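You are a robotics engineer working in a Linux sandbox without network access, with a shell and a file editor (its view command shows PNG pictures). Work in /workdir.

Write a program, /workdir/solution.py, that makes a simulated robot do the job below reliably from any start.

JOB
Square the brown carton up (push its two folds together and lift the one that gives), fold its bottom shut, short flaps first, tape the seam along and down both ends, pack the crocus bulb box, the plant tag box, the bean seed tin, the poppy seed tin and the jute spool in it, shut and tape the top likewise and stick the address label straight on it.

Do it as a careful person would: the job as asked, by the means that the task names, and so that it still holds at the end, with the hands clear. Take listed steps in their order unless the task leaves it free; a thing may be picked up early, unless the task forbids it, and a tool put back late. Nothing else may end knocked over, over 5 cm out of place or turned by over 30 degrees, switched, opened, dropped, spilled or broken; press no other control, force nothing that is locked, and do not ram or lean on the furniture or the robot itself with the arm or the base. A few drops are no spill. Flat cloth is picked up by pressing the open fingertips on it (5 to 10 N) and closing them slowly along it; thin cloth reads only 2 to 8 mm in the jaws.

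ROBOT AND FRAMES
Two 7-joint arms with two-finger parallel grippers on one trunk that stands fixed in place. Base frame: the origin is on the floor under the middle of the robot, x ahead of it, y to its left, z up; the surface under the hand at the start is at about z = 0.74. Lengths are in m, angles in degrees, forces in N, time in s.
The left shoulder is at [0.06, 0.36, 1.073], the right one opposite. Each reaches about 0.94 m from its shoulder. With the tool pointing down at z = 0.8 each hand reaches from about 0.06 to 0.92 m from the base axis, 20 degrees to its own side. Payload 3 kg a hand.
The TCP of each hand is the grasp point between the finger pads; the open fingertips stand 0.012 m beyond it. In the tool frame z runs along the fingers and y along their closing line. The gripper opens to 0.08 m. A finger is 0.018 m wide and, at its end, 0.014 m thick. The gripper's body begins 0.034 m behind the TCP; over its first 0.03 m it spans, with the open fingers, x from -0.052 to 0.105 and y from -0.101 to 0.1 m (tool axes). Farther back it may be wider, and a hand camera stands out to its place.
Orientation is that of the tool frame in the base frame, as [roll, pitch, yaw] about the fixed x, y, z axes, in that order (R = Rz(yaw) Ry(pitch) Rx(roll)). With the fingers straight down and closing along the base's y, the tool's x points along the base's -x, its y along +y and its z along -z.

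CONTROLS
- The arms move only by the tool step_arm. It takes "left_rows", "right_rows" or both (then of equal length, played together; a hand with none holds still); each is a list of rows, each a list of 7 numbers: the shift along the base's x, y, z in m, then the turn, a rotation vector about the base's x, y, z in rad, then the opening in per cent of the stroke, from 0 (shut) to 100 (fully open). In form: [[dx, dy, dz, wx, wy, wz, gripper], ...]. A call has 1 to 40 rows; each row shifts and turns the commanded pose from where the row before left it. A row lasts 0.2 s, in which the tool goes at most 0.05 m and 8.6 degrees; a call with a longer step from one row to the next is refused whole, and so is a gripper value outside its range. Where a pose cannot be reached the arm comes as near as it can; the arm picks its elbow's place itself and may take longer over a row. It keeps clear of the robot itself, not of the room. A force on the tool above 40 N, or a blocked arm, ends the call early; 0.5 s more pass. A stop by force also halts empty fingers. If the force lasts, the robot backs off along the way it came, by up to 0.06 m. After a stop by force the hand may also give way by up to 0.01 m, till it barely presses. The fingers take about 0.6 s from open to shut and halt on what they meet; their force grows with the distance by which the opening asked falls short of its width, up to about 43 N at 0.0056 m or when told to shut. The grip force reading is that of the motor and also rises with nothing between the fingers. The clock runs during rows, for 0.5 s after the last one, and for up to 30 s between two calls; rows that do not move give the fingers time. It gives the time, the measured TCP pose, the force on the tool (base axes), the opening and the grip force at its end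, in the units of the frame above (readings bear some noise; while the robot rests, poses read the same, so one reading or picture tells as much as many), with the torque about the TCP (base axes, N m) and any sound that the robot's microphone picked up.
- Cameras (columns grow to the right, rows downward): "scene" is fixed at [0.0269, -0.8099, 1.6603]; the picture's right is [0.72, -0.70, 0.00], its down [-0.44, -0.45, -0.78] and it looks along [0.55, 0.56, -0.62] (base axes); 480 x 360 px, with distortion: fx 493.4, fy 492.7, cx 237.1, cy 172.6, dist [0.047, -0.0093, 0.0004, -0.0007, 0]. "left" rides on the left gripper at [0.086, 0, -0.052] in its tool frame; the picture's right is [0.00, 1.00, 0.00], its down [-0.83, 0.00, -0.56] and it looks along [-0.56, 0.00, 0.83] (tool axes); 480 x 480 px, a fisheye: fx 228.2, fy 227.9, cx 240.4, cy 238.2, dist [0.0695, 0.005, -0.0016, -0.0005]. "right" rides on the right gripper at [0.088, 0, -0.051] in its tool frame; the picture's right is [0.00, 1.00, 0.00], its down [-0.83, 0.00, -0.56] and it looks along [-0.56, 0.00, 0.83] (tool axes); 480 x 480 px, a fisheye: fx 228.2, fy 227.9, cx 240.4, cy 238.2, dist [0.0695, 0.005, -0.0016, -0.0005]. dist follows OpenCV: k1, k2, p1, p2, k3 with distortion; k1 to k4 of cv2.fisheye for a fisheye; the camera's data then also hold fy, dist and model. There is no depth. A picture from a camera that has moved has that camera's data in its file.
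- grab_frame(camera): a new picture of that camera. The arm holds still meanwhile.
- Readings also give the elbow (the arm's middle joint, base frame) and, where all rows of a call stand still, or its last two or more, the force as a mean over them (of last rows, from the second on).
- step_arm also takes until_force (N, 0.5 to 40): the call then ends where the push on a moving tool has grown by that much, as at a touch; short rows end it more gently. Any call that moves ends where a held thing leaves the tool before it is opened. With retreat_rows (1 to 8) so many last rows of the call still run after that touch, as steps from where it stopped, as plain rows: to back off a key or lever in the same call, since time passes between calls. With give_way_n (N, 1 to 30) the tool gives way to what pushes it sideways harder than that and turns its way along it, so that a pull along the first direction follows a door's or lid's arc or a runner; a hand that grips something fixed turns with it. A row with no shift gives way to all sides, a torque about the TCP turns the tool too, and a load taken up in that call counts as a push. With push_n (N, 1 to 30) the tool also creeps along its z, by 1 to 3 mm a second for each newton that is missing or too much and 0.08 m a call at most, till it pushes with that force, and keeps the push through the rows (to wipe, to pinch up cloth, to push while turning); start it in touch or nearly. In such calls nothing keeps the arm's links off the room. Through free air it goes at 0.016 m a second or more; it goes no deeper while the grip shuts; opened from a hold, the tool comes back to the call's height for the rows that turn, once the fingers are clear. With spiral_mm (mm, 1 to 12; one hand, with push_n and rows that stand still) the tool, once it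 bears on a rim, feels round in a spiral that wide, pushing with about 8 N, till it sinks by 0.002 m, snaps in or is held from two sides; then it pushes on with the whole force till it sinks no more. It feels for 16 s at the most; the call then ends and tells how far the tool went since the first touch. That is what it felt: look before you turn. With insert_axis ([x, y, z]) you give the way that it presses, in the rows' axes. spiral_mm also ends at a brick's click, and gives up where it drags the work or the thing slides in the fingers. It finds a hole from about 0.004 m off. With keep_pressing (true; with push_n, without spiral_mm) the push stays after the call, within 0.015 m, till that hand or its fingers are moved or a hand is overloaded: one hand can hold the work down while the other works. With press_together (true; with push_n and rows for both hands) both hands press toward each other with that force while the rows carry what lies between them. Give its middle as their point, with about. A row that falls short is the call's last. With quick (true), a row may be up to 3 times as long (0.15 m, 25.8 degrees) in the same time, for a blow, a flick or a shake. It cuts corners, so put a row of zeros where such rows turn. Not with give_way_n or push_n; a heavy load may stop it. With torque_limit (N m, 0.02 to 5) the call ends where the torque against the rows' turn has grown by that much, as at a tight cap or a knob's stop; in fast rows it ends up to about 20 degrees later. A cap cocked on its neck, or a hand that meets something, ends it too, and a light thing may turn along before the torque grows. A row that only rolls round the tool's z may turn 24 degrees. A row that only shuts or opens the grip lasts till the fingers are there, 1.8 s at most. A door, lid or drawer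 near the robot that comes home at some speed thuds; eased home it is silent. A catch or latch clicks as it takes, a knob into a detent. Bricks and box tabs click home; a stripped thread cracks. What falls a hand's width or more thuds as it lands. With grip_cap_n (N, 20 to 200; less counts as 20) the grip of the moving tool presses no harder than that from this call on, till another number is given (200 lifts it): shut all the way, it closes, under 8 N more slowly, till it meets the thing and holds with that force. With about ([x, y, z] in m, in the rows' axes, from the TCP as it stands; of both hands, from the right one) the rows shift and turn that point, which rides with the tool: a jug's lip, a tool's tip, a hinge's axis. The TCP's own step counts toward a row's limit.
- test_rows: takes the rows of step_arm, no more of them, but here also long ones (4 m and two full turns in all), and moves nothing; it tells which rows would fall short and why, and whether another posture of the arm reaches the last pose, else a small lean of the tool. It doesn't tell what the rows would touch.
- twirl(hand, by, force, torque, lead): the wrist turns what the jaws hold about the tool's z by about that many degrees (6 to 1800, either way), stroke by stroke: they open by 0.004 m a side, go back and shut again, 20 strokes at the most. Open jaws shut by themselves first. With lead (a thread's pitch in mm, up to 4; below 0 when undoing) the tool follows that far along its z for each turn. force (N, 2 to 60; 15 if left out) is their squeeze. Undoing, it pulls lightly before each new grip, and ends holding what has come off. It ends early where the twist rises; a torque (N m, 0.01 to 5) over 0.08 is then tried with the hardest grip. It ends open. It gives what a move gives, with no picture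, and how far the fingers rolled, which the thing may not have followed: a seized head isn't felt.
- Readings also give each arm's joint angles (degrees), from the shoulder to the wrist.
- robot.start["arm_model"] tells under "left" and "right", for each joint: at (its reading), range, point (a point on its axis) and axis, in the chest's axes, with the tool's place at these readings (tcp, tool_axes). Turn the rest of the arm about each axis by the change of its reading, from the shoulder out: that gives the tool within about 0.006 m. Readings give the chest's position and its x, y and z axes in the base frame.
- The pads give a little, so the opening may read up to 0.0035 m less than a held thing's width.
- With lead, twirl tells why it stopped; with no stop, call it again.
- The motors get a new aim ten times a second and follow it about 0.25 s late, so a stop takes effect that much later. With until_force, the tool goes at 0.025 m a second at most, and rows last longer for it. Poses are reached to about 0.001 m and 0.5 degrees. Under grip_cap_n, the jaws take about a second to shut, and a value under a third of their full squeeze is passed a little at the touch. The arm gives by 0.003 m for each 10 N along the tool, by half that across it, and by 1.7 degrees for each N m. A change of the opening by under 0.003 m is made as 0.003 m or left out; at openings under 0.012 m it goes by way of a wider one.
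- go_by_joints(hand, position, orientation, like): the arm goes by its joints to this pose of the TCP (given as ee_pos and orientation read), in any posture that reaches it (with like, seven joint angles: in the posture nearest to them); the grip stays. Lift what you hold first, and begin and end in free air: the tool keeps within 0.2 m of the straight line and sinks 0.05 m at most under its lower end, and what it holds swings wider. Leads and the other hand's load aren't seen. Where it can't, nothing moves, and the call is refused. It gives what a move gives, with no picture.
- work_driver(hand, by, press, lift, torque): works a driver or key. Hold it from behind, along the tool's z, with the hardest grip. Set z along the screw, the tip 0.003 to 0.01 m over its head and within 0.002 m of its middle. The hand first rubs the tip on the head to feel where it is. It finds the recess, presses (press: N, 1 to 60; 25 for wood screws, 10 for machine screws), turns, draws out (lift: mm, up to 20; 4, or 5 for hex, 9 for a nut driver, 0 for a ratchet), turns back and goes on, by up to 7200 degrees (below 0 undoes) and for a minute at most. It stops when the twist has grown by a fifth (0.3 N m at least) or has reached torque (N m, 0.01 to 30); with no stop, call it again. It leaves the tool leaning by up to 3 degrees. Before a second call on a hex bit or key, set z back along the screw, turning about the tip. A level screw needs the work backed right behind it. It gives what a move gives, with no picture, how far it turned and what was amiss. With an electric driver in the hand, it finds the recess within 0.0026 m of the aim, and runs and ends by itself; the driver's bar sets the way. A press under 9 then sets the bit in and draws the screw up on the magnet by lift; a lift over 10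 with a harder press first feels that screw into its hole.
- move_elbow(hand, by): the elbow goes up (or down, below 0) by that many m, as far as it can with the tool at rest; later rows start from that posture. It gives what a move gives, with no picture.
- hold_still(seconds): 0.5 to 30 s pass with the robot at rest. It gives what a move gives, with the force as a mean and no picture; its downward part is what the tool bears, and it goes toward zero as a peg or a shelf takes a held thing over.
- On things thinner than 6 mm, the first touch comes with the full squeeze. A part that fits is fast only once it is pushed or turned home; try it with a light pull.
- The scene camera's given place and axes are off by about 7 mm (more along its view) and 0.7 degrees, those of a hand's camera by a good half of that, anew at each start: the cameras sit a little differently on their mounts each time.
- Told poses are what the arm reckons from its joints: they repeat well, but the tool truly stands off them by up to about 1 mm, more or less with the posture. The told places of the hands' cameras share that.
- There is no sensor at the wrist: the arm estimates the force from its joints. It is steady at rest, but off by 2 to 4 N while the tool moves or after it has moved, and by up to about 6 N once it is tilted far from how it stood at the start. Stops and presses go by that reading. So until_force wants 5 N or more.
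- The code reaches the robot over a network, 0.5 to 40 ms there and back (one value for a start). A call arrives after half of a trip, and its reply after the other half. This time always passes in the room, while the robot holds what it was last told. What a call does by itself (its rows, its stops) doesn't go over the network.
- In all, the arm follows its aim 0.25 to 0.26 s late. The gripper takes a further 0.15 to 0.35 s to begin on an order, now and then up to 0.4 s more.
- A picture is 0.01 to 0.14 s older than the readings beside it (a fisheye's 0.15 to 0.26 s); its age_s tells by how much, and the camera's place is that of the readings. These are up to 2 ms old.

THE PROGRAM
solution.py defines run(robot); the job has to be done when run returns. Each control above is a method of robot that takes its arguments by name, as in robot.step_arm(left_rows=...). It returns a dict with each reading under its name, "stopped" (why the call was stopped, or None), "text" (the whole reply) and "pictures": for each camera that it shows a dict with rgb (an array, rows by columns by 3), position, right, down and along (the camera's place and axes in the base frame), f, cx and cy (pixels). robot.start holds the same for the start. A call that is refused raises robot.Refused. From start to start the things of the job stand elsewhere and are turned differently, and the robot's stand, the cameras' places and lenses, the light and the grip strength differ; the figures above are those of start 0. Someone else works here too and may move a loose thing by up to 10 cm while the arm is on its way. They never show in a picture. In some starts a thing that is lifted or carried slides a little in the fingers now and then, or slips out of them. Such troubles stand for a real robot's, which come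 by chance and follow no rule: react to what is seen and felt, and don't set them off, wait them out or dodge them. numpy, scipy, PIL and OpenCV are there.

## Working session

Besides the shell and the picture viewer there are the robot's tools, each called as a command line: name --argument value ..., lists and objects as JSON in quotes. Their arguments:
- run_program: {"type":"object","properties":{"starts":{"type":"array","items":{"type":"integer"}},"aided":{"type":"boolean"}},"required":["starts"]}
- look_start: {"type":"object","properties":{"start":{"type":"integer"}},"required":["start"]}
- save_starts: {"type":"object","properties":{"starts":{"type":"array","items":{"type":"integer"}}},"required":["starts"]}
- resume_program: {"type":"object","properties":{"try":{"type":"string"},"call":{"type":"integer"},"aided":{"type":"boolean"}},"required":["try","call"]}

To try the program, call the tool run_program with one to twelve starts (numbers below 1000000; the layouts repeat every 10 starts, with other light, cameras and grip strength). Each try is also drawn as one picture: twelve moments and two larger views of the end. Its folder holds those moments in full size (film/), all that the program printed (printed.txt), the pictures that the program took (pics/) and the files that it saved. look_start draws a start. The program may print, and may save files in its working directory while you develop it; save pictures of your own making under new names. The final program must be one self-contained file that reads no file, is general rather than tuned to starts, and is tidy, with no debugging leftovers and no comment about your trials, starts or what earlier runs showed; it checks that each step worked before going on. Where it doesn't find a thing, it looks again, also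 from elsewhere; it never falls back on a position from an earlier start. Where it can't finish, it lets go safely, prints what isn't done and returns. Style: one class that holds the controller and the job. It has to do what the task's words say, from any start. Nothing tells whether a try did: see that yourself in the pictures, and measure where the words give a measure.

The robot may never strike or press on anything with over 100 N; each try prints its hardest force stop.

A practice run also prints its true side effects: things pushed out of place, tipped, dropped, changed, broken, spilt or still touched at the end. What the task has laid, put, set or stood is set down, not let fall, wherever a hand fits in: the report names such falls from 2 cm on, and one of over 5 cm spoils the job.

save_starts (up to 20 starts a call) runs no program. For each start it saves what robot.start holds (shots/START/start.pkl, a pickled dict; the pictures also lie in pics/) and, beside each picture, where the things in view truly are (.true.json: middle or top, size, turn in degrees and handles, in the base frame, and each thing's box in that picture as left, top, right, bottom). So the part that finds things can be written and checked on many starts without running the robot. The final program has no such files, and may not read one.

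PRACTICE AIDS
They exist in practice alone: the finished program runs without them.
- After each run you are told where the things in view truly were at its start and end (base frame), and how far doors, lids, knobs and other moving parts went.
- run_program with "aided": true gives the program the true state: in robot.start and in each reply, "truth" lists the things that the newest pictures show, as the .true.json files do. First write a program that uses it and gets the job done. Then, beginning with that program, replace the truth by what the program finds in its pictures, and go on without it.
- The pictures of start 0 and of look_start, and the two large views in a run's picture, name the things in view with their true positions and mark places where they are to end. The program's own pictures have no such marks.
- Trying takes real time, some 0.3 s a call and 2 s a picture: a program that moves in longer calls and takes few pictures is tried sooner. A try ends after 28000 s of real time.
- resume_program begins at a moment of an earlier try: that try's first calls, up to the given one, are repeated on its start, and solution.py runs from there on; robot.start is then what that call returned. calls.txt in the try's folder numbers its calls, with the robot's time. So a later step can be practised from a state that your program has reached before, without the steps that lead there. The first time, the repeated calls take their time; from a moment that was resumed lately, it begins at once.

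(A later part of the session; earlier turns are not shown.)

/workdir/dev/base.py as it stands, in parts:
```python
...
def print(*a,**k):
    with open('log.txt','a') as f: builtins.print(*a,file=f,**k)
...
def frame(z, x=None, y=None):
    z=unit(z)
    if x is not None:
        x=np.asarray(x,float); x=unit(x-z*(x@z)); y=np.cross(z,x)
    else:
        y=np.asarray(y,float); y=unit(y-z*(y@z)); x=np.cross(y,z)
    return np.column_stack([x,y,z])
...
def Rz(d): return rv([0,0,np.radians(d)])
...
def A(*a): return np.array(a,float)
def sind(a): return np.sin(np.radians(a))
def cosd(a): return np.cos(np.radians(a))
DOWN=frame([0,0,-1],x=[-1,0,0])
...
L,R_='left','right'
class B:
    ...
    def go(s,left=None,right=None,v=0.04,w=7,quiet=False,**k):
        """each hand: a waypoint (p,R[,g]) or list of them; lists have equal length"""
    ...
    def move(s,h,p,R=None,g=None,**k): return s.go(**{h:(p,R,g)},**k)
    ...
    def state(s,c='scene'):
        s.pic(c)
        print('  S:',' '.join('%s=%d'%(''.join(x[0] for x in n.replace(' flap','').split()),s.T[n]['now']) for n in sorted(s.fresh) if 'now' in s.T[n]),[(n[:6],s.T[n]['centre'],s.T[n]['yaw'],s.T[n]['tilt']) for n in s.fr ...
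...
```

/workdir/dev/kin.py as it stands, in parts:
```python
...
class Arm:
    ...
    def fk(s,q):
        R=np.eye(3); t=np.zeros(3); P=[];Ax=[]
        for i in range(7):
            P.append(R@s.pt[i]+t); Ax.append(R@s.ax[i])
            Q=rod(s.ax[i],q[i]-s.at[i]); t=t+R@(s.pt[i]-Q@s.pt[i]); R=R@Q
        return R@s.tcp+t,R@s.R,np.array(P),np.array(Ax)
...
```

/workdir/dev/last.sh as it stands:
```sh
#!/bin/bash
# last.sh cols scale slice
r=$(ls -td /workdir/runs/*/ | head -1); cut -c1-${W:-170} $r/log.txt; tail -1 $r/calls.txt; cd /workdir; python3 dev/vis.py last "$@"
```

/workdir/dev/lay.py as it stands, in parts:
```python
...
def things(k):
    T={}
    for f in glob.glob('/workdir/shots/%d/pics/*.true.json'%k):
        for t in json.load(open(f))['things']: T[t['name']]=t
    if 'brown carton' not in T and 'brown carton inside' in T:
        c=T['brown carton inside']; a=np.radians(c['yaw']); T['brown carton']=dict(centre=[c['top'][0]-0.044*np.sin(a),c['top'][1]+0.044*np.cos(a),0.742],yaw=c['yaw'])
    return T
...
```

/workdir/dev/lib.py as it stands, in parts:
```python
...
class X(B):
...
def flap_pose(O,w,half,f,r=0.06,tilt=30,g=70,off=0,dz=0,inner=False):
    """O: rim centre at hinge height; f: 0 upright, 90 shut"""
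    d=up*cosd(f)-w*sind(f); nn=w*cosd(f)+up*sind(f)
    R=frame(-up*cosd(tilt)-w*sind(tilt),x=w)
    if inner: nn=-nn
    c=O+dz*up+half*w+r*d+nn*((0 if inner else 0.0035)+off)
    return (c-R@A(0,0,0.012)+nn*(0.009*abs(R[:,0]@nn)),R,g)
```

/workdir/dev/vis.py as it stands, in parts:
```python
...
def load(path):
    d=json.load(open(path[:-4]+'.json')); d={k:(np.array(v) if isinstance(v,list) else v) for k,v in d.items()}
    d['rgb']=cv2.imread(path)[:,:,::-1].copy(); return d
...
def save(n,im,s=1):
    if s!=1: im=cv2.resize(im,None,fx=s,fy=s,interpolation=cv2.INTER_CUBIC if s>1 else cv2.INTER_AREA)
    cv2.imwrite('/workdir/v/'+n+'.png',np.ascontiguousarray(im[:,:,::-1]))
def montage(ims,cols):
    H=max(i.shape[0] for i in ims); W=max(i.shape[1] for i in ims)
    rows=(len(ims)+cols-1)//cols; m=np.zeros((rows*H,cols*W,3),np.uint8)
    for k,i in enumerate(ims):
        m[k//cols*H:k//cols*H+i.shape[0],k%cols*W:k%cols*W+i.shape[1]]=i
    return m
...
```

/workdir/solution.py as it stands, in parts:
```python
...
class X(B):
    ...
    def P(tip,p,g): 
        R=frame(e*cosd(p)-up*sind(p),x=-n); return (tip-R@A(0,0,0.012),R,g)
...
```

View /workdir/v/m.png

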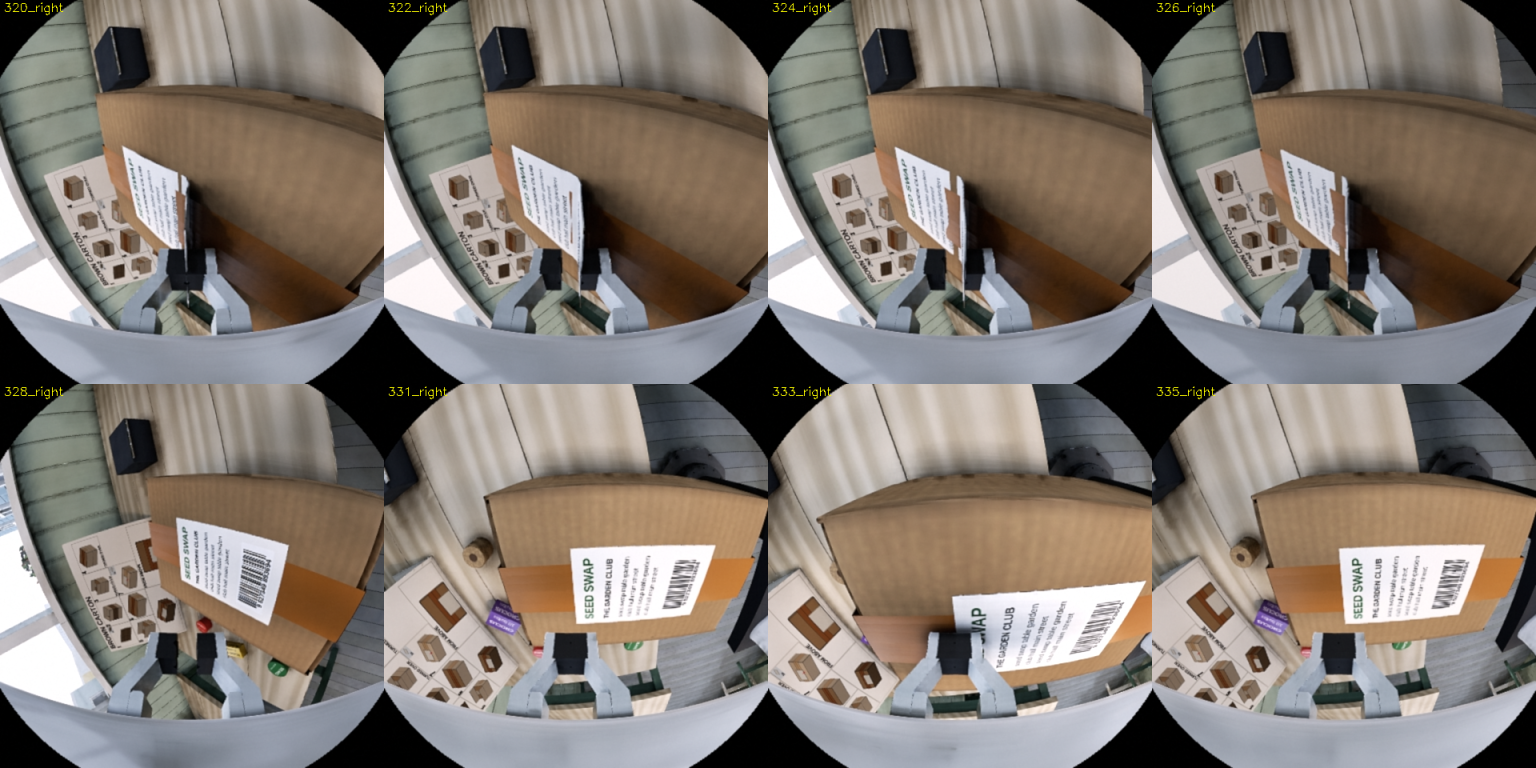

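```bash
cd /workdir
cat > dev/e1.py <<'EOF'
def run(robot):
    b=X(robot); Z=0.74
    def path(W,**k): b.go([w[0] for w in W],[w[1] for w in W],**k)
    O=A(0.643,-0.165,0.7475); u=A(cosd(-16),sind(-16),0); n=np.cross(up,u)
    def where(c):
        b.state(c); t=b.T['inside']; d=A(*t['top'])-O; print('    inside',np.round(A(d@u,d@n,d[2])*1000),t['yaw']); return A(*t['top'][:2],0)
    b.go((A(0.6,0.15,1.05),DOWN),(A(0.6,-0.4,1.05),DOWN),quiet=True)
    R=frame(-up,x=-u); c=O+0.05*u
    b.move(R_,c+up*0.23,R,70); where(R_); b.move(R_,c+up*0.1,R,70,v=0.02); b.move(R_,c+up*0.064,R,70,v=0.008); where(R_)
    b.move(R_,c+up*0.066-0.02*n,R,70,v=0.005); where(R_)
    b.move(R_,c+up*0.066-0.04*n,R,70,v=0.005); where(R_)
    b.move(R_,c+up*0.066-0.03*n,R,70,v=0.005); b.move(R_,c+up*0.23-0.03*n,R,70,v=0.02); M=where(R_)
    def hands(f,off=0,dz=0,r=0.055):
        out=[]; tilt=min(15,f/5)
        for s in (-1,1):
            d=up*cosd(f)-s*u*sind(f); nn=s*u*cosd(f)+up*sind(f)
            R=frame(-up*cosd(tilt)-s*u*sind(tilt),x=s*u)
            c=A(M[0],M[1],0.8415+dz)+s*0.11*u+r*d+nn*(0.0035+off)
            out.append((c-R@A(0,0,0.012)+nn*(0.009*abs(R[:,0]@nn)),R,0))
        return out
    b.go(right=(A(0.75,-0.25,1.02),frame(-up,x=-n))); b.go(right=hands(0,0.02,0.07)[1])
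    b.go(*hands(0,0.02,0.07)); b.go(*hands(0,0.02),v=0.02)
    path([hands(x) for x in np.linspace(0,128,14)],v=0.008); b.state()
    path([hands(x) for x in np.linspace(128,60,7)[1:]],v=0.008)
    b.go(*hands(60,0.02,0.08)); M=where(L)
    H=A(M[0],M[1],0.8455)
    def flap(s,f,**k): return flap_pose(H,s*n,0.075,f,tilt=float(np.clip(30+(-25-f)*1.0,30,80)),**k)
    def hold(dz):
        R=frame(-up,x=n); return (H+0.055*n+dz*up-R@A(0,0,0.012),R,100)
    b.go((A(0.55,0.05,1.05),DOWN),(A(0.68,-0.4,1.05),frame(-up,x=-n)))
    p,R,g=flap(-1,-78,off=0.012)
    b.go(hold(0.1),(p-0.05*n+0.08*up,R,g)); b.go(hold(0.045),(p-0.05*n,R,g),v=0.02)
    b.go(hold(-0.004),(p,R,g),v=0.008); b.state()
    for f0,f1 in((-78,-45),(-45,-10),(-10,25),(25,50)):
        b.go(right=[flap(-1,x) for x in np.linspace(f0,f1,5)],v=0.008); where(L)
    b.go(left=hold(0.1),v=0.02)
    b.go(right=[flap(-1,x) for x in np.linspace(50,90,5)]+[flap(-1,90,off=-0.006)],v=0.008); b.state()
    p,R,g=flap(1,-78,off=0.012)
    b.go(left=[(p+0.05*n+0.1*up,R,g),(p+0.05*n,R,g)]); b.go(left=(p,R,g),v=0.01)
    b.go(left=[flap(1,x) for x in np.linspace(-78,0,9)],v=0.008); where(L)
    b.go(left=[flap(1,x) for x in np.linspace(0,90,9)]+[flap(1,90,off=-0.005)],v=0.008); b.state(); where(L)
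EOF
cat dev/base.py dev/lib.py dev/e1.py > solution.py
```

```text
(no output)
```

resume_program --try "036_start6" --call 273 --aided true

```text
start 6: the program ran to its end; ended at 413 s after 45 calls; force stops 0; side effects: seed carton left top is still touched; seed carton right top is still touched; seed carton front top is still touched; picture: runs/042_start6/film.png
truly, at the start (base frame, m): brown carton middle [0.626, -0.173, 0.742], turned -84.0 degrees; crocus bulb box middle [0.869, -0.008, 0.76], turned -49.0 degrees; brown carton inside top [0.582, -0.178, 0.818], turned -84.0 degrees; plant tag box middle [0.745, 0.189, 0.752], turned 18.0 degrees; bean seed tin middle [0.597, 0.163, 0.756], turned 68.0 degrees; poppy seed tin middle [0.841, 0.138, 0.754], turned 164.0 degrees; jute spool middle [0.836, -0.171, 0.76], turned 46.0 degrees; address label middle [0.922, -0.396, 0.815], turned -90.0 degrees; brown carton back bottom flap middle [0.554, -0.332, 0.751], turned to 0.0 degrees (shut 90.0, open 0.0); brown carton front bottom flap middle [0.538, -0.183, 0.742], turned to 0.0 degrees (shut 90.0, open 0.0); brown carton left bottom flap middle [0.538, -0.147, 0.748], turned to 0.0 degrees (shut 90.0, open 0.0); brown carton back wall middle [0.642, -0.322, 0.751], turned to 178.0 degrees (shut 90.0, open 0.0); brown carton left top flap middle [0.707, -0.129, 0.748], turned to 0.0 degrees (shut 90.0, open 0.0); brown carton left wall middle [0.622, -0.138, 0.748], turned to 2.0 degrees (shut 90.0, open 0.0); brown carton right wall middle [0.646, -0.357, 0.744], turned to 2.0 degrees (shut 90.0, open 0.0); brown carton front top flap middle [0.714, -0.163, 0.742], turned to 0.0 degrees (shut 90.0, open 0.0)
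truly, at the end (base frame, m): brown carton middle [0.642, -0.189, 0.792], turned 165.0 degrees; crocus bulb box middle [0.869, -0.008, 0.76], turned -49.0 degrees; brown carton inside top [0.663, -0.115, 0.748], turned 165.0 degrees; plant tag box middle [0.745, 0.189, 0.752], turned 18.0 degrees; bean seed tin middle [0.597, 0.163, 0.756], turned 68.0 degrees; poppy seed tin middle [0.841, 0.138, 0.754], turned 164.0 degrees; jute spool middle [0.836, -0.171, 0.76], turned 46.0 degrees; address label middle [0.922, -0.396, 0.815], turned -90.0 degrees; brown carton front top flap middle [0.639, -0.203, 0.878], turned to -22.0 degrees (shut 90.0, open 0.0); brown carton right top flap middle [0.588, -0.094, 0.855], turned to 64.7 degrees (shut 90.0, open 0.0); brown carton left top flap middle [0.739, -0.136, 0.858], turned to 59.9 degrees (shut 90.0, open 0.0); brown carton front bottom flap middle [0.653, -0.152, 0.742], turned to 90.1 degrees (shut 90.0, open 0.0); brown carton left wall middle [0.771, -0.145, 0.792], turned to 89.8 degrees (shut 90.0, open 0.0); brown carton right wall middle [0.555, -0.085, 0.792], turned to 89.8 degrees (shut 90.0, open 0.0); brown carton back wall middle [0.683, -0.041, 0.792], turned to 90.2 degrees (shut 90.0, open 0.0); brown carton left bottom flap middle [0.734, -0.134, 0.745], turned to 89.8 degrees (shut 90.0, open 0.0)
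truly, parts that move: brown carton back bottom flap turns from 90 (shut) to 0 (open) degrees: 0 at the start, 0 to 90.2 on the way, 90.1 at the end; brown carton front bottom flap turns from 90 (shut) to 0 (open) degrees: 0 at the start, 0 to 90.2 on the way, 90.1 at the end; brown carton left bottom flap turns from 90 (shut) to 0 (open) degrees: 0 at the start, 0 to 89.9 on the way, 89.8 at the end; brown carton back wall turns from 90 (shut) to 0 (open) degrees: 178 at the start, 90.2 to 178 on the way, 90.2 at the end; brown carton left top flap turns from 90 (shut) to 0 (open) degrees: 0 at the start, -0.1 to 122.6 on the way, 59.9 at the end; brown carton left wall turns from 90 (shut) to 0 (open) degrees: 2 at the start, 2 to 89.8 on the way, 89.8 at the end; brown carton right wall turns from 90 (shut) to 0 (open) degrees: 2 at the start, 2 to 89.8 on the way, 89.8 at the end; brown carton front top flap turns from 90 (shut) to 0 (open) degrees: 0 at the start, -80.4 to 0 on the way, -22 at the end
```

```bash
cd /workdir; W=150 dev/last.sh 5 0.65 ' -15:'
```

```text
r t 344.2 [ 0.691  -0.1774  0.9766] e [-0.1  1.4 -0.9] 0.1 F [0.7, 0.8, 0.9] w 0.0559 [-27, 35, 51, 99, -30, 62, 50]
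  S: bb=90 bt=-78 bw=90 ft=-78 lb=89 lt=0 lw=89 rt=0 [('brown ', [0.622, -0.239, 0.792], 164.0, 90)]
    inside [0. 0. 0.] 164.0
r t 346.1 [ 0.6917 -0.1786  0.8471] e [ 0.6  0.2 -0.4] 0.1 F [0.5, 2.1, 1.7] w 0.0559 [-21, 45, 42, 100, -39, 50, 55]
r t 347.7 [ 0.6919 -0.1788  0.813 ] e [ 0.8 -0.   1.5] 0.1 F [0.2, 0.9, 6.0] w 0.0559 [-20, 49, 41, 100, -42, 48, 56]
  S: bb=90 bt=-79 bw=90 fb=90 ft=-79 lb=89 lt=0 lw=89 rb=89 rw=89 [('brown ', [0.622, -0.239, 0.792], 164.0, 90)]
    inside [0. 0. 0.] 164.0
r t 349.2 [ 0.6857 -0.1974  0.8132] e [ 0.1  0.6 -0.3] 0.0 F [0.0, 2.2, 0.6] w 0.0559 [-22, 48, 41, 102, -42, 46, 55]
  S: bb=90 bt=-78 bw=90 fb=90 ft=-79 lb=89 lt=0 lw=89 rb=89 rw=89 [('brown ', [0.618, -0.254, 0.792], 163.0, 90)]
    inside [  2. -16.   0.] 163.0
r t 350.6 [ 0.6806 -0.2169  0.8134] e [ 0.6  0.3 -0.1] 0.2 F [-1.6, 1.5, 2.5] w 0.0559 [-24, 46, 40, 105, -41, 45, 54]
  S: bb=90 bt=-77 bw=90 fb=90 ft=-80 lb=89 lt=0 lw=89 rb=89 rw=89 [('brown ', [0.614, -0.266, 0.792], 160.0, 90)]
    inside [  5. -29.   0.] 160.0
r t 351.6 [ 0.6832 -0.2073  0.8132] e [ 0.4  0.3 -0.3] 0.1 F [-0.9, -0.2, 2.8] w 0.0559 [-23, 47, 40, 104, -41, 46, 54]
r t 354.0 [ 0.683  -0.2075  0.9773] e [ 0.2  0.1 -0.2] 0.1 F [0.3, 0.8, 2.4] w 0.0559 [-31, 32, 52, 102, -29, 60, 48]
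  S: bt=-78 bw=90 ft=-78 lb=89 lt=0 lw=89 rt=0 rw=89 [('brown ', [0.615, -0.265, 0.792], 161.0, 90)]
    inside [  6. -27.   0.] 161.0
r t 357.2 [ 0.7504 -0.2492  1.0192] e [ 0.4  0.8 -0.8] 0.4 F [-1.6, 1.0, 1.3] w 0.0559 [-34, 47, 63, 82, -42, 76, -44]
r t 360.3 [ 0.7791 -0.2312  0.9786] e [1.1 0.1 0.1] 0.2 F [-1.3, 0.9, 1.9] w 0.0 [-30, 60, 68, 74, -55, 80, -130]
l t 362.7 [ 0.503  -0.153   0.9792] e [-1.  -0.3  0.7] 0.5 F [-1.0, 1.2, 1.0] w 0.0 [13, 36, 45, 93, -28, 63, 50]
r t 362.7 [ 0.7791 -0.2311  0.9787] e [1.1 0.2 0.2] 0.0 F [-0.4, 1.1, 2.0] w 0.0 [-30, 60, 68, 74, -55, 80, -130]
l t 364.0 [ 0.5026 -0.153   0.9091] e [-1.4 -0.3  0.6] 0.5 F [-0.2, 0.8, 1.8] w 0.0 [15, 41, 42, 95, -32, 56, 52]
r t 364.0 [ 0.7794 -0.232   0.9082] e [ 1.4 -0.7 -0.3] 0.0 F [-0.3, 1.4, 1.2] w 0.0 [-31, 65, 65, 76, -58, 75, -128]
l t 370.1 [ 0.5802 -0.1752  0.8305] e [-0.1 -0.6  2.8] 0.2 F [1.0, -0.2, 3.1] w 0.0 [24, 52, 29, 86, -46, 40, 58]
r t 370.1 [ 0.7026 -0.2092  0.828 ] e [0.9 0.2 0.3] 0.2 F [-1.3, 1.7, 5.2] w 0.0 [-33, 70, 65, 84, -53, 78, -126]
  S: bw=90 fb=90 lb=89 lt=122 lw=89 rb=89 rt=119 rw=89 [('brown ', [0.62, -0.263, 0.792], 163.0, 90)]
l t 373.1 [ 0.5748 -0.1734  0.8871] e [-0.8 -0.1  0.9] 0.1 F [-0.5, -1.7, 2.1] w 0.0 [20, 47, 34, 86, -42, 48, 54]
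r t 373.1 [ 0.7079 -0.2113  0.8858] e [ 1.5 -0.6 -0.4] 0.2 F [0.2, 1.2, 0.8] w 0.0 [-35, 64, 68, 86, -51, 79, -126]
l t 374.2 [ 0.5654 -0.1707  0.9832] e [-0.6 -0.2 -0.3] 0.1 F [-1.3, 0.2, 0.9] w 0.0 [18, 38, 38, 87, -36, 55, 51]
r t 374.2 [ 0.7184 -0.2149  0.9832] e [ 2.4 -1.4 -0.3] 0.2 F [-0.1, 1.0, -1.0] w 0.0 [-34, 59, 72, 79, -47, 88, -128]
  S: bt=-77 bw=90 ft=-77 lb=89 lt=62 lw=89 rt=61 rw=89 [('brown ', [0.619, -0.263, 0.792], 163.0, 90)]
    inside [  6. -24.   0.] 163.0
l t 377.4 [0.5495 0.0502 1.0499] e [-0.5  0.2 -0.1] 0.3 F [0.0, -1.3, 1.7] w 0.0 [-11, 9, 45, 114, -7, 60, 38]
r t 377.4 [ 0.6813 -0.3992  1.0489] e [ 1.3  0.8 -1.1] 0.2 F [-0.2, 1.5, -1.0] w 0.0 [-64, 35, 73, 102, -36, 71, -55]
l t 381.9 [ 0.6576 -0.1353  0.9579] e [0.4 1.8 0.4] 0.2 F [-1.6, 0.6, 0.4] w 0.08 [16, 60, 46, 56, -39, 78, -52]
r t 381.9 [ 0.5889 -0.3825  0.9153] e [ 2.2  0.3 -0.8] 0.2 F [0.0, 3.1, -0.1] w 0.0559 [-99, 89, 75, 130, -11, 40, -97]
l t 384.0 [ 0.6565 -0.1371  0.9027] e [-0.7  0.   0.2] 0.2 F [-1.2, -0.3, 0.6] w 0.08 [16, 63, 45, 58, -41, 72, -51]
r t 384.0 [ 0.588  -0.3823  0.8353] e [ 1.3  0.5 -0.8] 0.2 F [0.4, 3.5, 0.3] w 0.0559 [-93, 86, 66, 126, -1, 40, -112]
l t 385.9 [ 0.6561 -0.1377  0.8542] e [-1.1 -0.6  0.7] 0.2 F [-0.6, -0.1, 2.7] w 0.0798 [17, 66, 43, 58, -42, 68, -51]
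r t 385.9 [ 0.6022 -0.3335  0.8351] e [ 1.7  1.3 -1. ] 0.2 F [0.5, 2.2, 0.5] w 0.0559 [-87, 86, 66, 127, 4, 33, -114]
  S: bb=90 bt=-77 bw=90 ft=-77 lt=89 lw=89 rt=89 rw=89 [('brown ', [0.619, -0.263, 0.792], 163.0, 90)]
r t 388.5 [ 0.606  -0.3196  0.8855] e [ 1.3  0.6 -1.3] 0.5 F [0.2, 0.7, -0.4] w 0.0559 [-78, 53, 70, 134, 2, 24, -93]
  S: bb=90 bt=-77 bw=90 ft=-48 lt=89 lw=89 rt=89 rw=89 [('brown ', [0.619, -0.263, 0.795], 163.0, 91)]
    inside [  6. -24.   1.] 163.0
r t 390.9 [ 0.6153 -0.2884  0.9119] e [ 1.7  0.8 -1. ] 0.3 F [-1.2, 0.2, 0.6] w 0.0559 [-64, 32, 66, 132, 0, 27, -77]
  S: bb=90 bt=-77 bw=90 ft=-30 lt=92 lw=89 rt=92 rw=89 [('brown ', [0.621, -0.265, 0.815], 164.0, 99)]
    inside [  6. -34.  11.] 164.0
r t 393.2 [ 0.6257 -0.253   0.9158] e [ 1.2 -2.   1.9] 0.3 F [-4.0, -3.2, 9.4] w 0.0559 [-58, 33, 64, 130, 0, 25, -74]
  S: bb=90 bt=-77 bw=90 fb=90 ft=-52 lt=92 rt=92 rw=89 [('brown ', [0.621, -0.264, 0.867], 164.0, 123)]
    inside [  6. -61.  40.] 164.0
r t 394.8 [ 0.6338 -0.23    0.9007] e [ 2.4 -3.2  2.4] 0.3 F [-2.2, -5.8, 9.7] w 0.0559 [-51, 35, 60, 128, -2, 23, -71]
  S: bb=90 bt=-77 bw=90 fb=90 ft=-44 lt=106 rb=89 rt=107 [('brown ', [0.631, -0.233, 0.849], 164.0, 114)]
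    inside [  8. -16.  29.] 164.0
l t 396.6 [ 0.6563 -0.1371  0.9575] e [-0.9  0.  -0. ] 0.2 F [0.5, 0.6, 0.0] w 0.08 [16, 60, 47, 56, -40, 78, -52]
r t 399.1 [ 0.6381 -0.209   0.8569] e [ 1.9  1.2 -1. ] 0.3 F [0.8, 0.2, 1.4] w 0.0559 [-43, 40, 52, 126, -5, 18, -70]
  S: fb=90 ft=-52 lb=89 lt=62 lw=89 rb=89 rt=61 rw=89 [('brown ', [0.642, -0.197, 0.829], 166.0, 105)]
l t 402.7 [0.6966 0.0042 0.8366] e [-0.7  1.4  0.5] 0.4 F [-0.1, 2.4, 4.7] w 0.0559 [-26, 87, 64, 77, 15, 56, -114]
l t 404.2 [ 0.6869 -0.036   0.8343] e [ 3.4  9.2 -1.8] 0.8 F [5.2, 15.2, -0.4] w 0.0559 [-21, 85, 62, 77, 19, 53, -115]
l t 408.4 [ 0.6657 -0.1008  0.916 ] e [-1.7  0.5  0.1] 0.4 F [-0.1, -0.2, 2.3] w 0.0559 [4, 52, 39, 81, 0, 47, -77]
  S: bt=-85 bw=90 fb=90 ft=-50 lb=89 lt=57 rb=89 rt=58 [('brown ', [0.645, -0.193, 0.823], 166.0, 102)]
    inside [ 8. 39. 16.] 166.0
l t 412.5 [ 0.6483 -0.1688  0.8693] e [ 0.5  1.  10.4] 1.0 F [-3.3, 5.4, 19.9] w 0.0522 [13, 60, 36, 72, -3, 44, -73]
  S: bw=90 fb=90 ft=-22 lb=89 lt=59 lw=89 rt=64 rw=89 [('brown ', [0.642, -0.189, 0.792], 165.0, 90)]
  S: bw=90 fb=90 ft=-22 lb=89 lt=59 lw=89 rt=64 rw=89 [('brown ', [0.642, -0.189, 0.792], 165.0, 90)]
    inside [ 5. 54.  0.] 165.0
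318 412.6 s grab_frame
/workdir/runs/042_start6 ['337_right', '339_right', '341_right', '344_right', '351_scene', '354_left', '359_scene', '361_left', '363_left', '365_left', '367_left', '370_scene', '374_left', '376_scene', '377_left']
```

View /workdir/v/m.png

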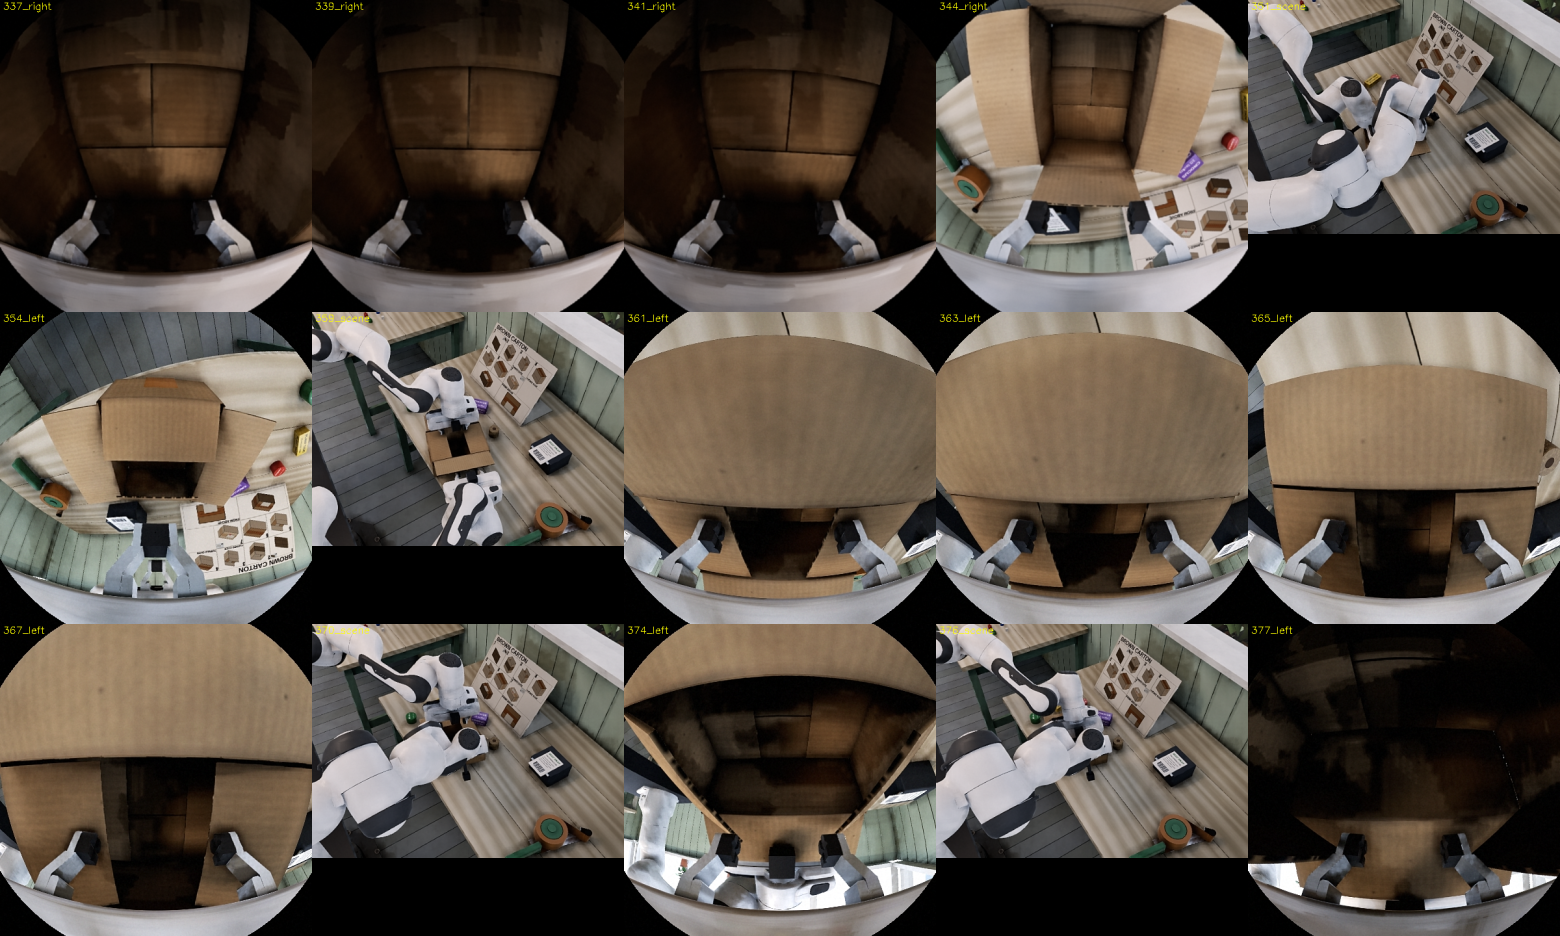

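```bash
cd /workdir
cd dev; python3 lay.py; python3 - <<'EOF'
from lay import *
for k in range(10):
    T={**things(k+10),**things(k)}
    c=T['brown carton']; a=np.radians(c['yaw']); m=np.array(c['centre'][:2])+0.075*np.array([np.cos(a),np.sin(a)])
    s='%d blank (%.2f,%.2f) %d |'%(k,*m,c['yaw'])
    for n in ('crocus bulb box','plant tag box','bean seed tin','poppy seed tin','jute spool'):
        if n in T:
            p=T[n]['centre']; d=[np.hypot(p[0]-.06,p[1]-y) for y in(.36,-.36)]
            s+=' %s(%.2f,%.2f %s%.2f%s)'%(n[:2],p[0],p[1],'LR'[int(np.argmin(d))],min(d),' y%d'%T[n]['yaw'] if 'box' in n else '')
    for n in('green tape gun','address label','carton leaflet'):
        if n in T: p=T[n]['centre']; s+=' %s(%.2f,%.2f,%d)'%(n[:3],p[0],p[1],T[n]['yaw'])
    print(s)
EOF
```

```text
0 blank (0.65,-0.14) -94 | cr(0.71,0.33 L0.65 y-13) pl(0.83,0.18 L0.80 y-32) be(0.62,0.17 L0.59) po(0.89,0.07 L0.88) ju(0.74,0.12 L0.72) add(0.91,-0.31,-73)
1 blank (0.66,-0.21) -93 | cr(0.57,0.18 L0.54 y48) pl(0.69,0.25 L0.64 y155) be(0.57,0.30 L0.51) po(0.88,-0.04 R0.88) ju(0.86,0.17 L0.82) add(0.94,-0.28,-90)
2 blank (0.67,-0.18) -72 | cr(0.61,0.17 L0.59 y87) pl(0.60,0.26 L0.54 y-13) be(0.65,0.07 L0.66) po(0.70,0.34 L0.64) ju(0.86,-0.17 R0.82) add(0.88,-0.30,-107)
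3 blank (0.67,-0.14) -112 | cr(0.59,0.16 L0.57 y-44) pl(0.73,0.13 L0.71 y37) be(0.63,0.27 L0.58) po(0.78,0.29 L0.72) ju(0.90,-0.13 R0.87) gre(0.73,-0.47,-1) add(0.93,-0.28,-93)
4 blank (0.74,-0.21) -94 | cr(0.71,0.04 L0.72 y19) pl(0.68,0.15 L0.65 y-76) be(0.77,0.20 L0.72) po(0.80,0.10 L0.78) ju(0.94,-0.21 R0.89) gre(0.75,-0.55,13) add(0.92,-0.36,-93)
5 blank (0.67,-0.19) -66 | cr(0.64,0.08 L0.65 y-179) pl(0.83,-0.05 R0.83 y-72) be(0.63,0.33 L0.57) po(0.71,0.18 L0.68) ju(0.78,0.10 L0.76) add(0.95,-0.30,-102)
6 blank (0.63,-0.25) -84 | cr(0.87,-0.01 R0.88 y-49) pl(0.74,0.19 L0.71 y18) be(0.60,0.16 L0.57) po(0.84,0.14 L0.81) ju(0.84,-0.17 R0.80) add(0.92,-0.40,-90)
7 blank (0.63,-0.17) -82 | cr(0.83,0.23 L0.78 y-88) pl(0.61,0.37 L0.55 y104) be(0.67,0.20 L0.63) po(0.73,0.12 L0.72) ju(0.89,-0.15 R0.86) add(0.94,-0.28,-84) car(1.00,0.16,-91)
8 blank (0.75,-0.15) -83 | cr(0.64,0.17 L0.61 y43) pl(0.78,0.12 L0.76 y-81) be(0.90,0.14 L0.87) po(0.79,0.27 L0.74) ju(0.58,0.06 L0.60) add(0.95,-0.30,-117)
9 blank (0.71,-0.00) -106 | cr(0.93,0.22 L0.88 y172) pl(0.61,0.38 L0.55 y63) be(0.56,0.21 L0.52) po(0.84,0.35 L0.78) ju(0.72,0.30 L0.66) add(0.90,-0.23,-92)
```

View /workdir/v/m.png

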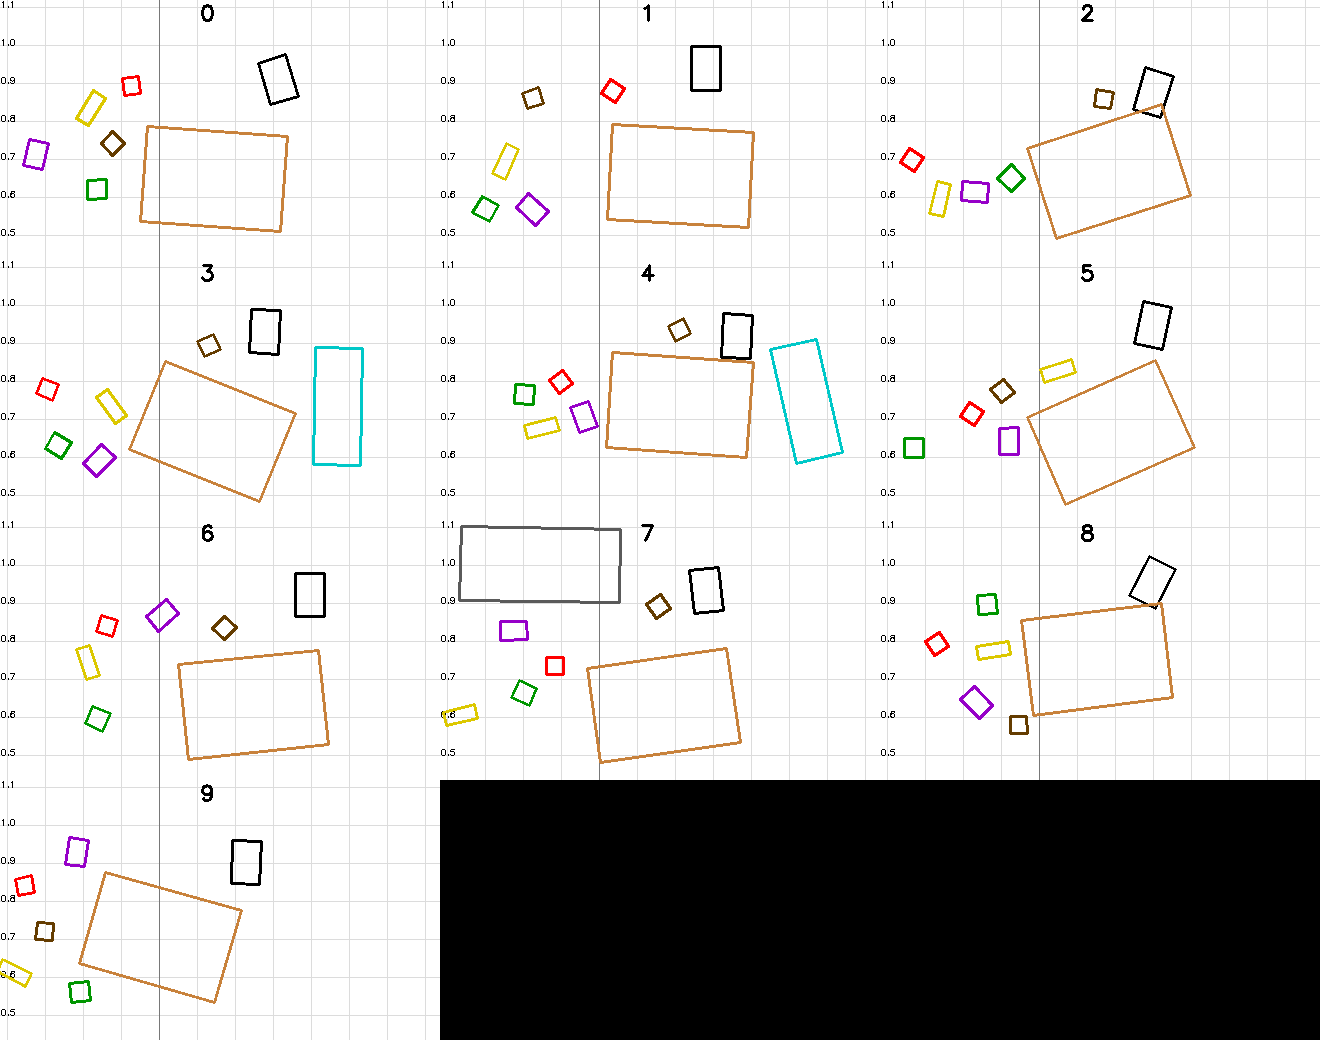

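```bash
cd /workdir
cut -c1-260 runs/028_start6/log.txt | grep -n '!!' | head; cut -c1-200 runs/030_start6/log.txt | grep -A1 'roller' | grep -v '^--' | head -24; cd dev; python3 - <<'EOF'
from lay import *
from kin import *
print([ (things(k).get('jute spool',{}).get('centre',[0,0,0])[2], things(k).get('address label',{}).get('centre',[0,0,0])[2]) for k in range(20)])
a=Arm('right'); q=np.radians([0,0,0,90,0,90,0.]); t,R,P,Ax=a.fk(q); print(np.round(P,3),np.round(Ax,2),t,R)
for j4 in (6,15,20,25,30,40,170,174):
    q[3]=np.radians(j4); t,R,P,Ax=a.fk(q); print(j4,np.linalg.norm(P[5]-P[1]).round(3),end='; ')
print(things(7)['carton leaflet'], things(3)['green tape gun'])
for k in range(4):
    S=pickle.load(open('/workdir/shots/%d/start.pkl'%k,'rb')); print(S['left_ee_pos'],S['left_orientation'],S['right_ee_pos'],S['right_orientation'],S['chest position'])
print(S.keys(), S['pictures']['left'].keys())
EOF
```

```text
     roller s,n,z [39.  -0.9  9.1] tq [-0.16, 0.12, -0.16] FL [-1.9, 0.7, 12.3]
l t 221.4 [ 0.5709 -0.143   0.9665] e [-0.2  2.1 -6.5] 0.2 F [-1.1, -0.1, -0.3] w 0.0439 [19, 32, 30, 99, -39, 41, 55]
     roller s,n,z [-41.6  -1.2   9.2] tq [-0.21, -0.27, -0.39] FL [-0.8, -0.2, 13.7]
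  S: bb=90 bt=1 bw=90 fb=90 ft=0 lb=90 lt=0 lw=89 rb=90 rt=0 [('brown ', [0.636, -0.242, 0.866], -16.0, 90), ('green ', [0.589, -0.151, 1.078], -16.0, 90)]
     roller s,n,z [-116.6   -0.3    6.6] tq [0.02, 0.35, -0.23] FL [-1.1, -0.5, 13.2]
  S: bb=90 bt=1 bw=90 fb=90 ft=1 lb=90 lt=0 lw=89 rb=90 rt=0 [('brown ', [0.636, -0.243, 0.866], -16.0, 90), ('green ', [0.472, -0.116, 1.058], -16.0, 90)]
     roller s,n,z [-124.4   -1.    -0.3] tq [-0.04, 0.37, -0.36] FL [-1.5, 0.6, 14.2]
   !! ['heard: rip']
     roller s,n,z [-124.3   -0.7  -30.1] tq [-0.13, 0.44, -0.34] FL [-1.3, 1.3, 14.5]
r t 241.2 [ 0.3899 -0.0942  0.9639] e [-2.1  1.   0.8] 0.4 F [-1.0, 3.2, -3.8] w 0.0221 [-53, -8, 71, 166, 124, 86, -47]
     roller s,n,z [-124.3   -0.6  -65.1] tq [-0.23, 0.35, -0.42] FL [-0.9, 0.6, 14.2]
  S: bb=90 bt=1 bw=90 fb=90 lb=90 lt=0 lw=89 rb=90 rt=0 [('brown ', [0.636, -0.243, 0.866], -16.0, 90), ('green ', [0.434, -0.105, 0.961], -16.0, 90)]
     roller s,n,z [-124.     0.1  -65.4] tq [-0.09, 0.73, -0.43] FL [-0.6, 0.6, 14.3]
  S: bb=90 bt=1 bw=90 fb=90 lb=90 lt=0 lw=89 rb=90 rw=89 [('brown ', [0.637, -0.243, 0.866], -16.0, 90), ('green ', [0.487, -0.12, 0.996], -16.0, 90)]
     roller s,n,z [-132.1    1.9  -64. ] tq [-0.04, 1.14, -0.43] FL [4.9, -1.9, 12.3]
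  S: bb=90 bt=2 bw=90 fb=90 ft=0 lb=90 lt=0 lw=89 rb=90 [('brown ', [0.641, -0.243, 0.866], -15.0, 90), ('green ', [0.505, -0.124, 1.005], -15.0, 90)]
     roller s,n,z [-136.8    3.9  -60.8] tq [-0.04, 1.2, -0.38] FL [5.7, -1.2, 11.5]
  S: bb=90 bt=2 bw=90 fb=90 ft=0 lw=89 rb=90 [('brown ', [0.644, -0.242, 0.866], -14.0, 90), ('green ', [0.524, -0.128, 1.01], -13.0, 91)]
[(0.76, 0.815), (0.76, 0.815), (0.76, 0.815), (0.76, 0.815), (0.76, 0.815), (0.76, 0.815), (0.76, 0.815), (0.76, 0.815), (0.76, 0.815), (0.76, 0.815), (0.76, 0.815), (0.76, 0.815), (0.76, 0.815), (0.76, 0.815), (0.76, 0.815), (0.76, 0.815), (0.76, 0.815), (0.76, 0.815), (0.76, 0.815), (0.76, 0.815)]
[[ 0.06  -0.36   1.073]
 [ 0.06  -0.36   1.073]
 [ 0.06  -0.36   1.389]
 [ 0.143 -0.36   1.389]
 [ 0.526 -0.36   1.471]
 [ 0.526 -0.36   1.471]
 [ 0.614 -0.36   1.364]] [[ 0.  0.  1.]
 [ 0.  1.  0.]
 [ 0.  0.  1.]
 [ 0.  1. -0.]
 [ 1. -0. -0.]
 [ 0.  1. -0.]
 [-0. -0. -1.]] [ 0.61454357 -0.35998987  1.26433098] [[-9.99999987e-01  1.06697699e-04 -1.16743613e-04]
 [ 1.06700975e-04  9.99999994e-01 -2.80591258e-05]
 [ 1.16740618e-04 -2.80715821e-05 -9.99999993e-01]]
6 0.708; 15 0.716; 20 0.718; 25 0.719; 30 0.719; 40 0.714; 170 0.235; 174 0.213; Traceback (most recent call last):
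  File "<stdin>", line 7, in <module>
KeyError: 'carton leaflet'
```

```bash
cd /workdir/dev; python3 - <<'EOF'
from vis import *
ims=[load('/workdir/shots/%d/pics/000_%s.png'%(k,c))['rgb'] for k in range(12) for c in (('right',) if k%2 else ('left',))]
save('m',montage(ims,4),0.8)
EOF
```

```text
(no output)
```

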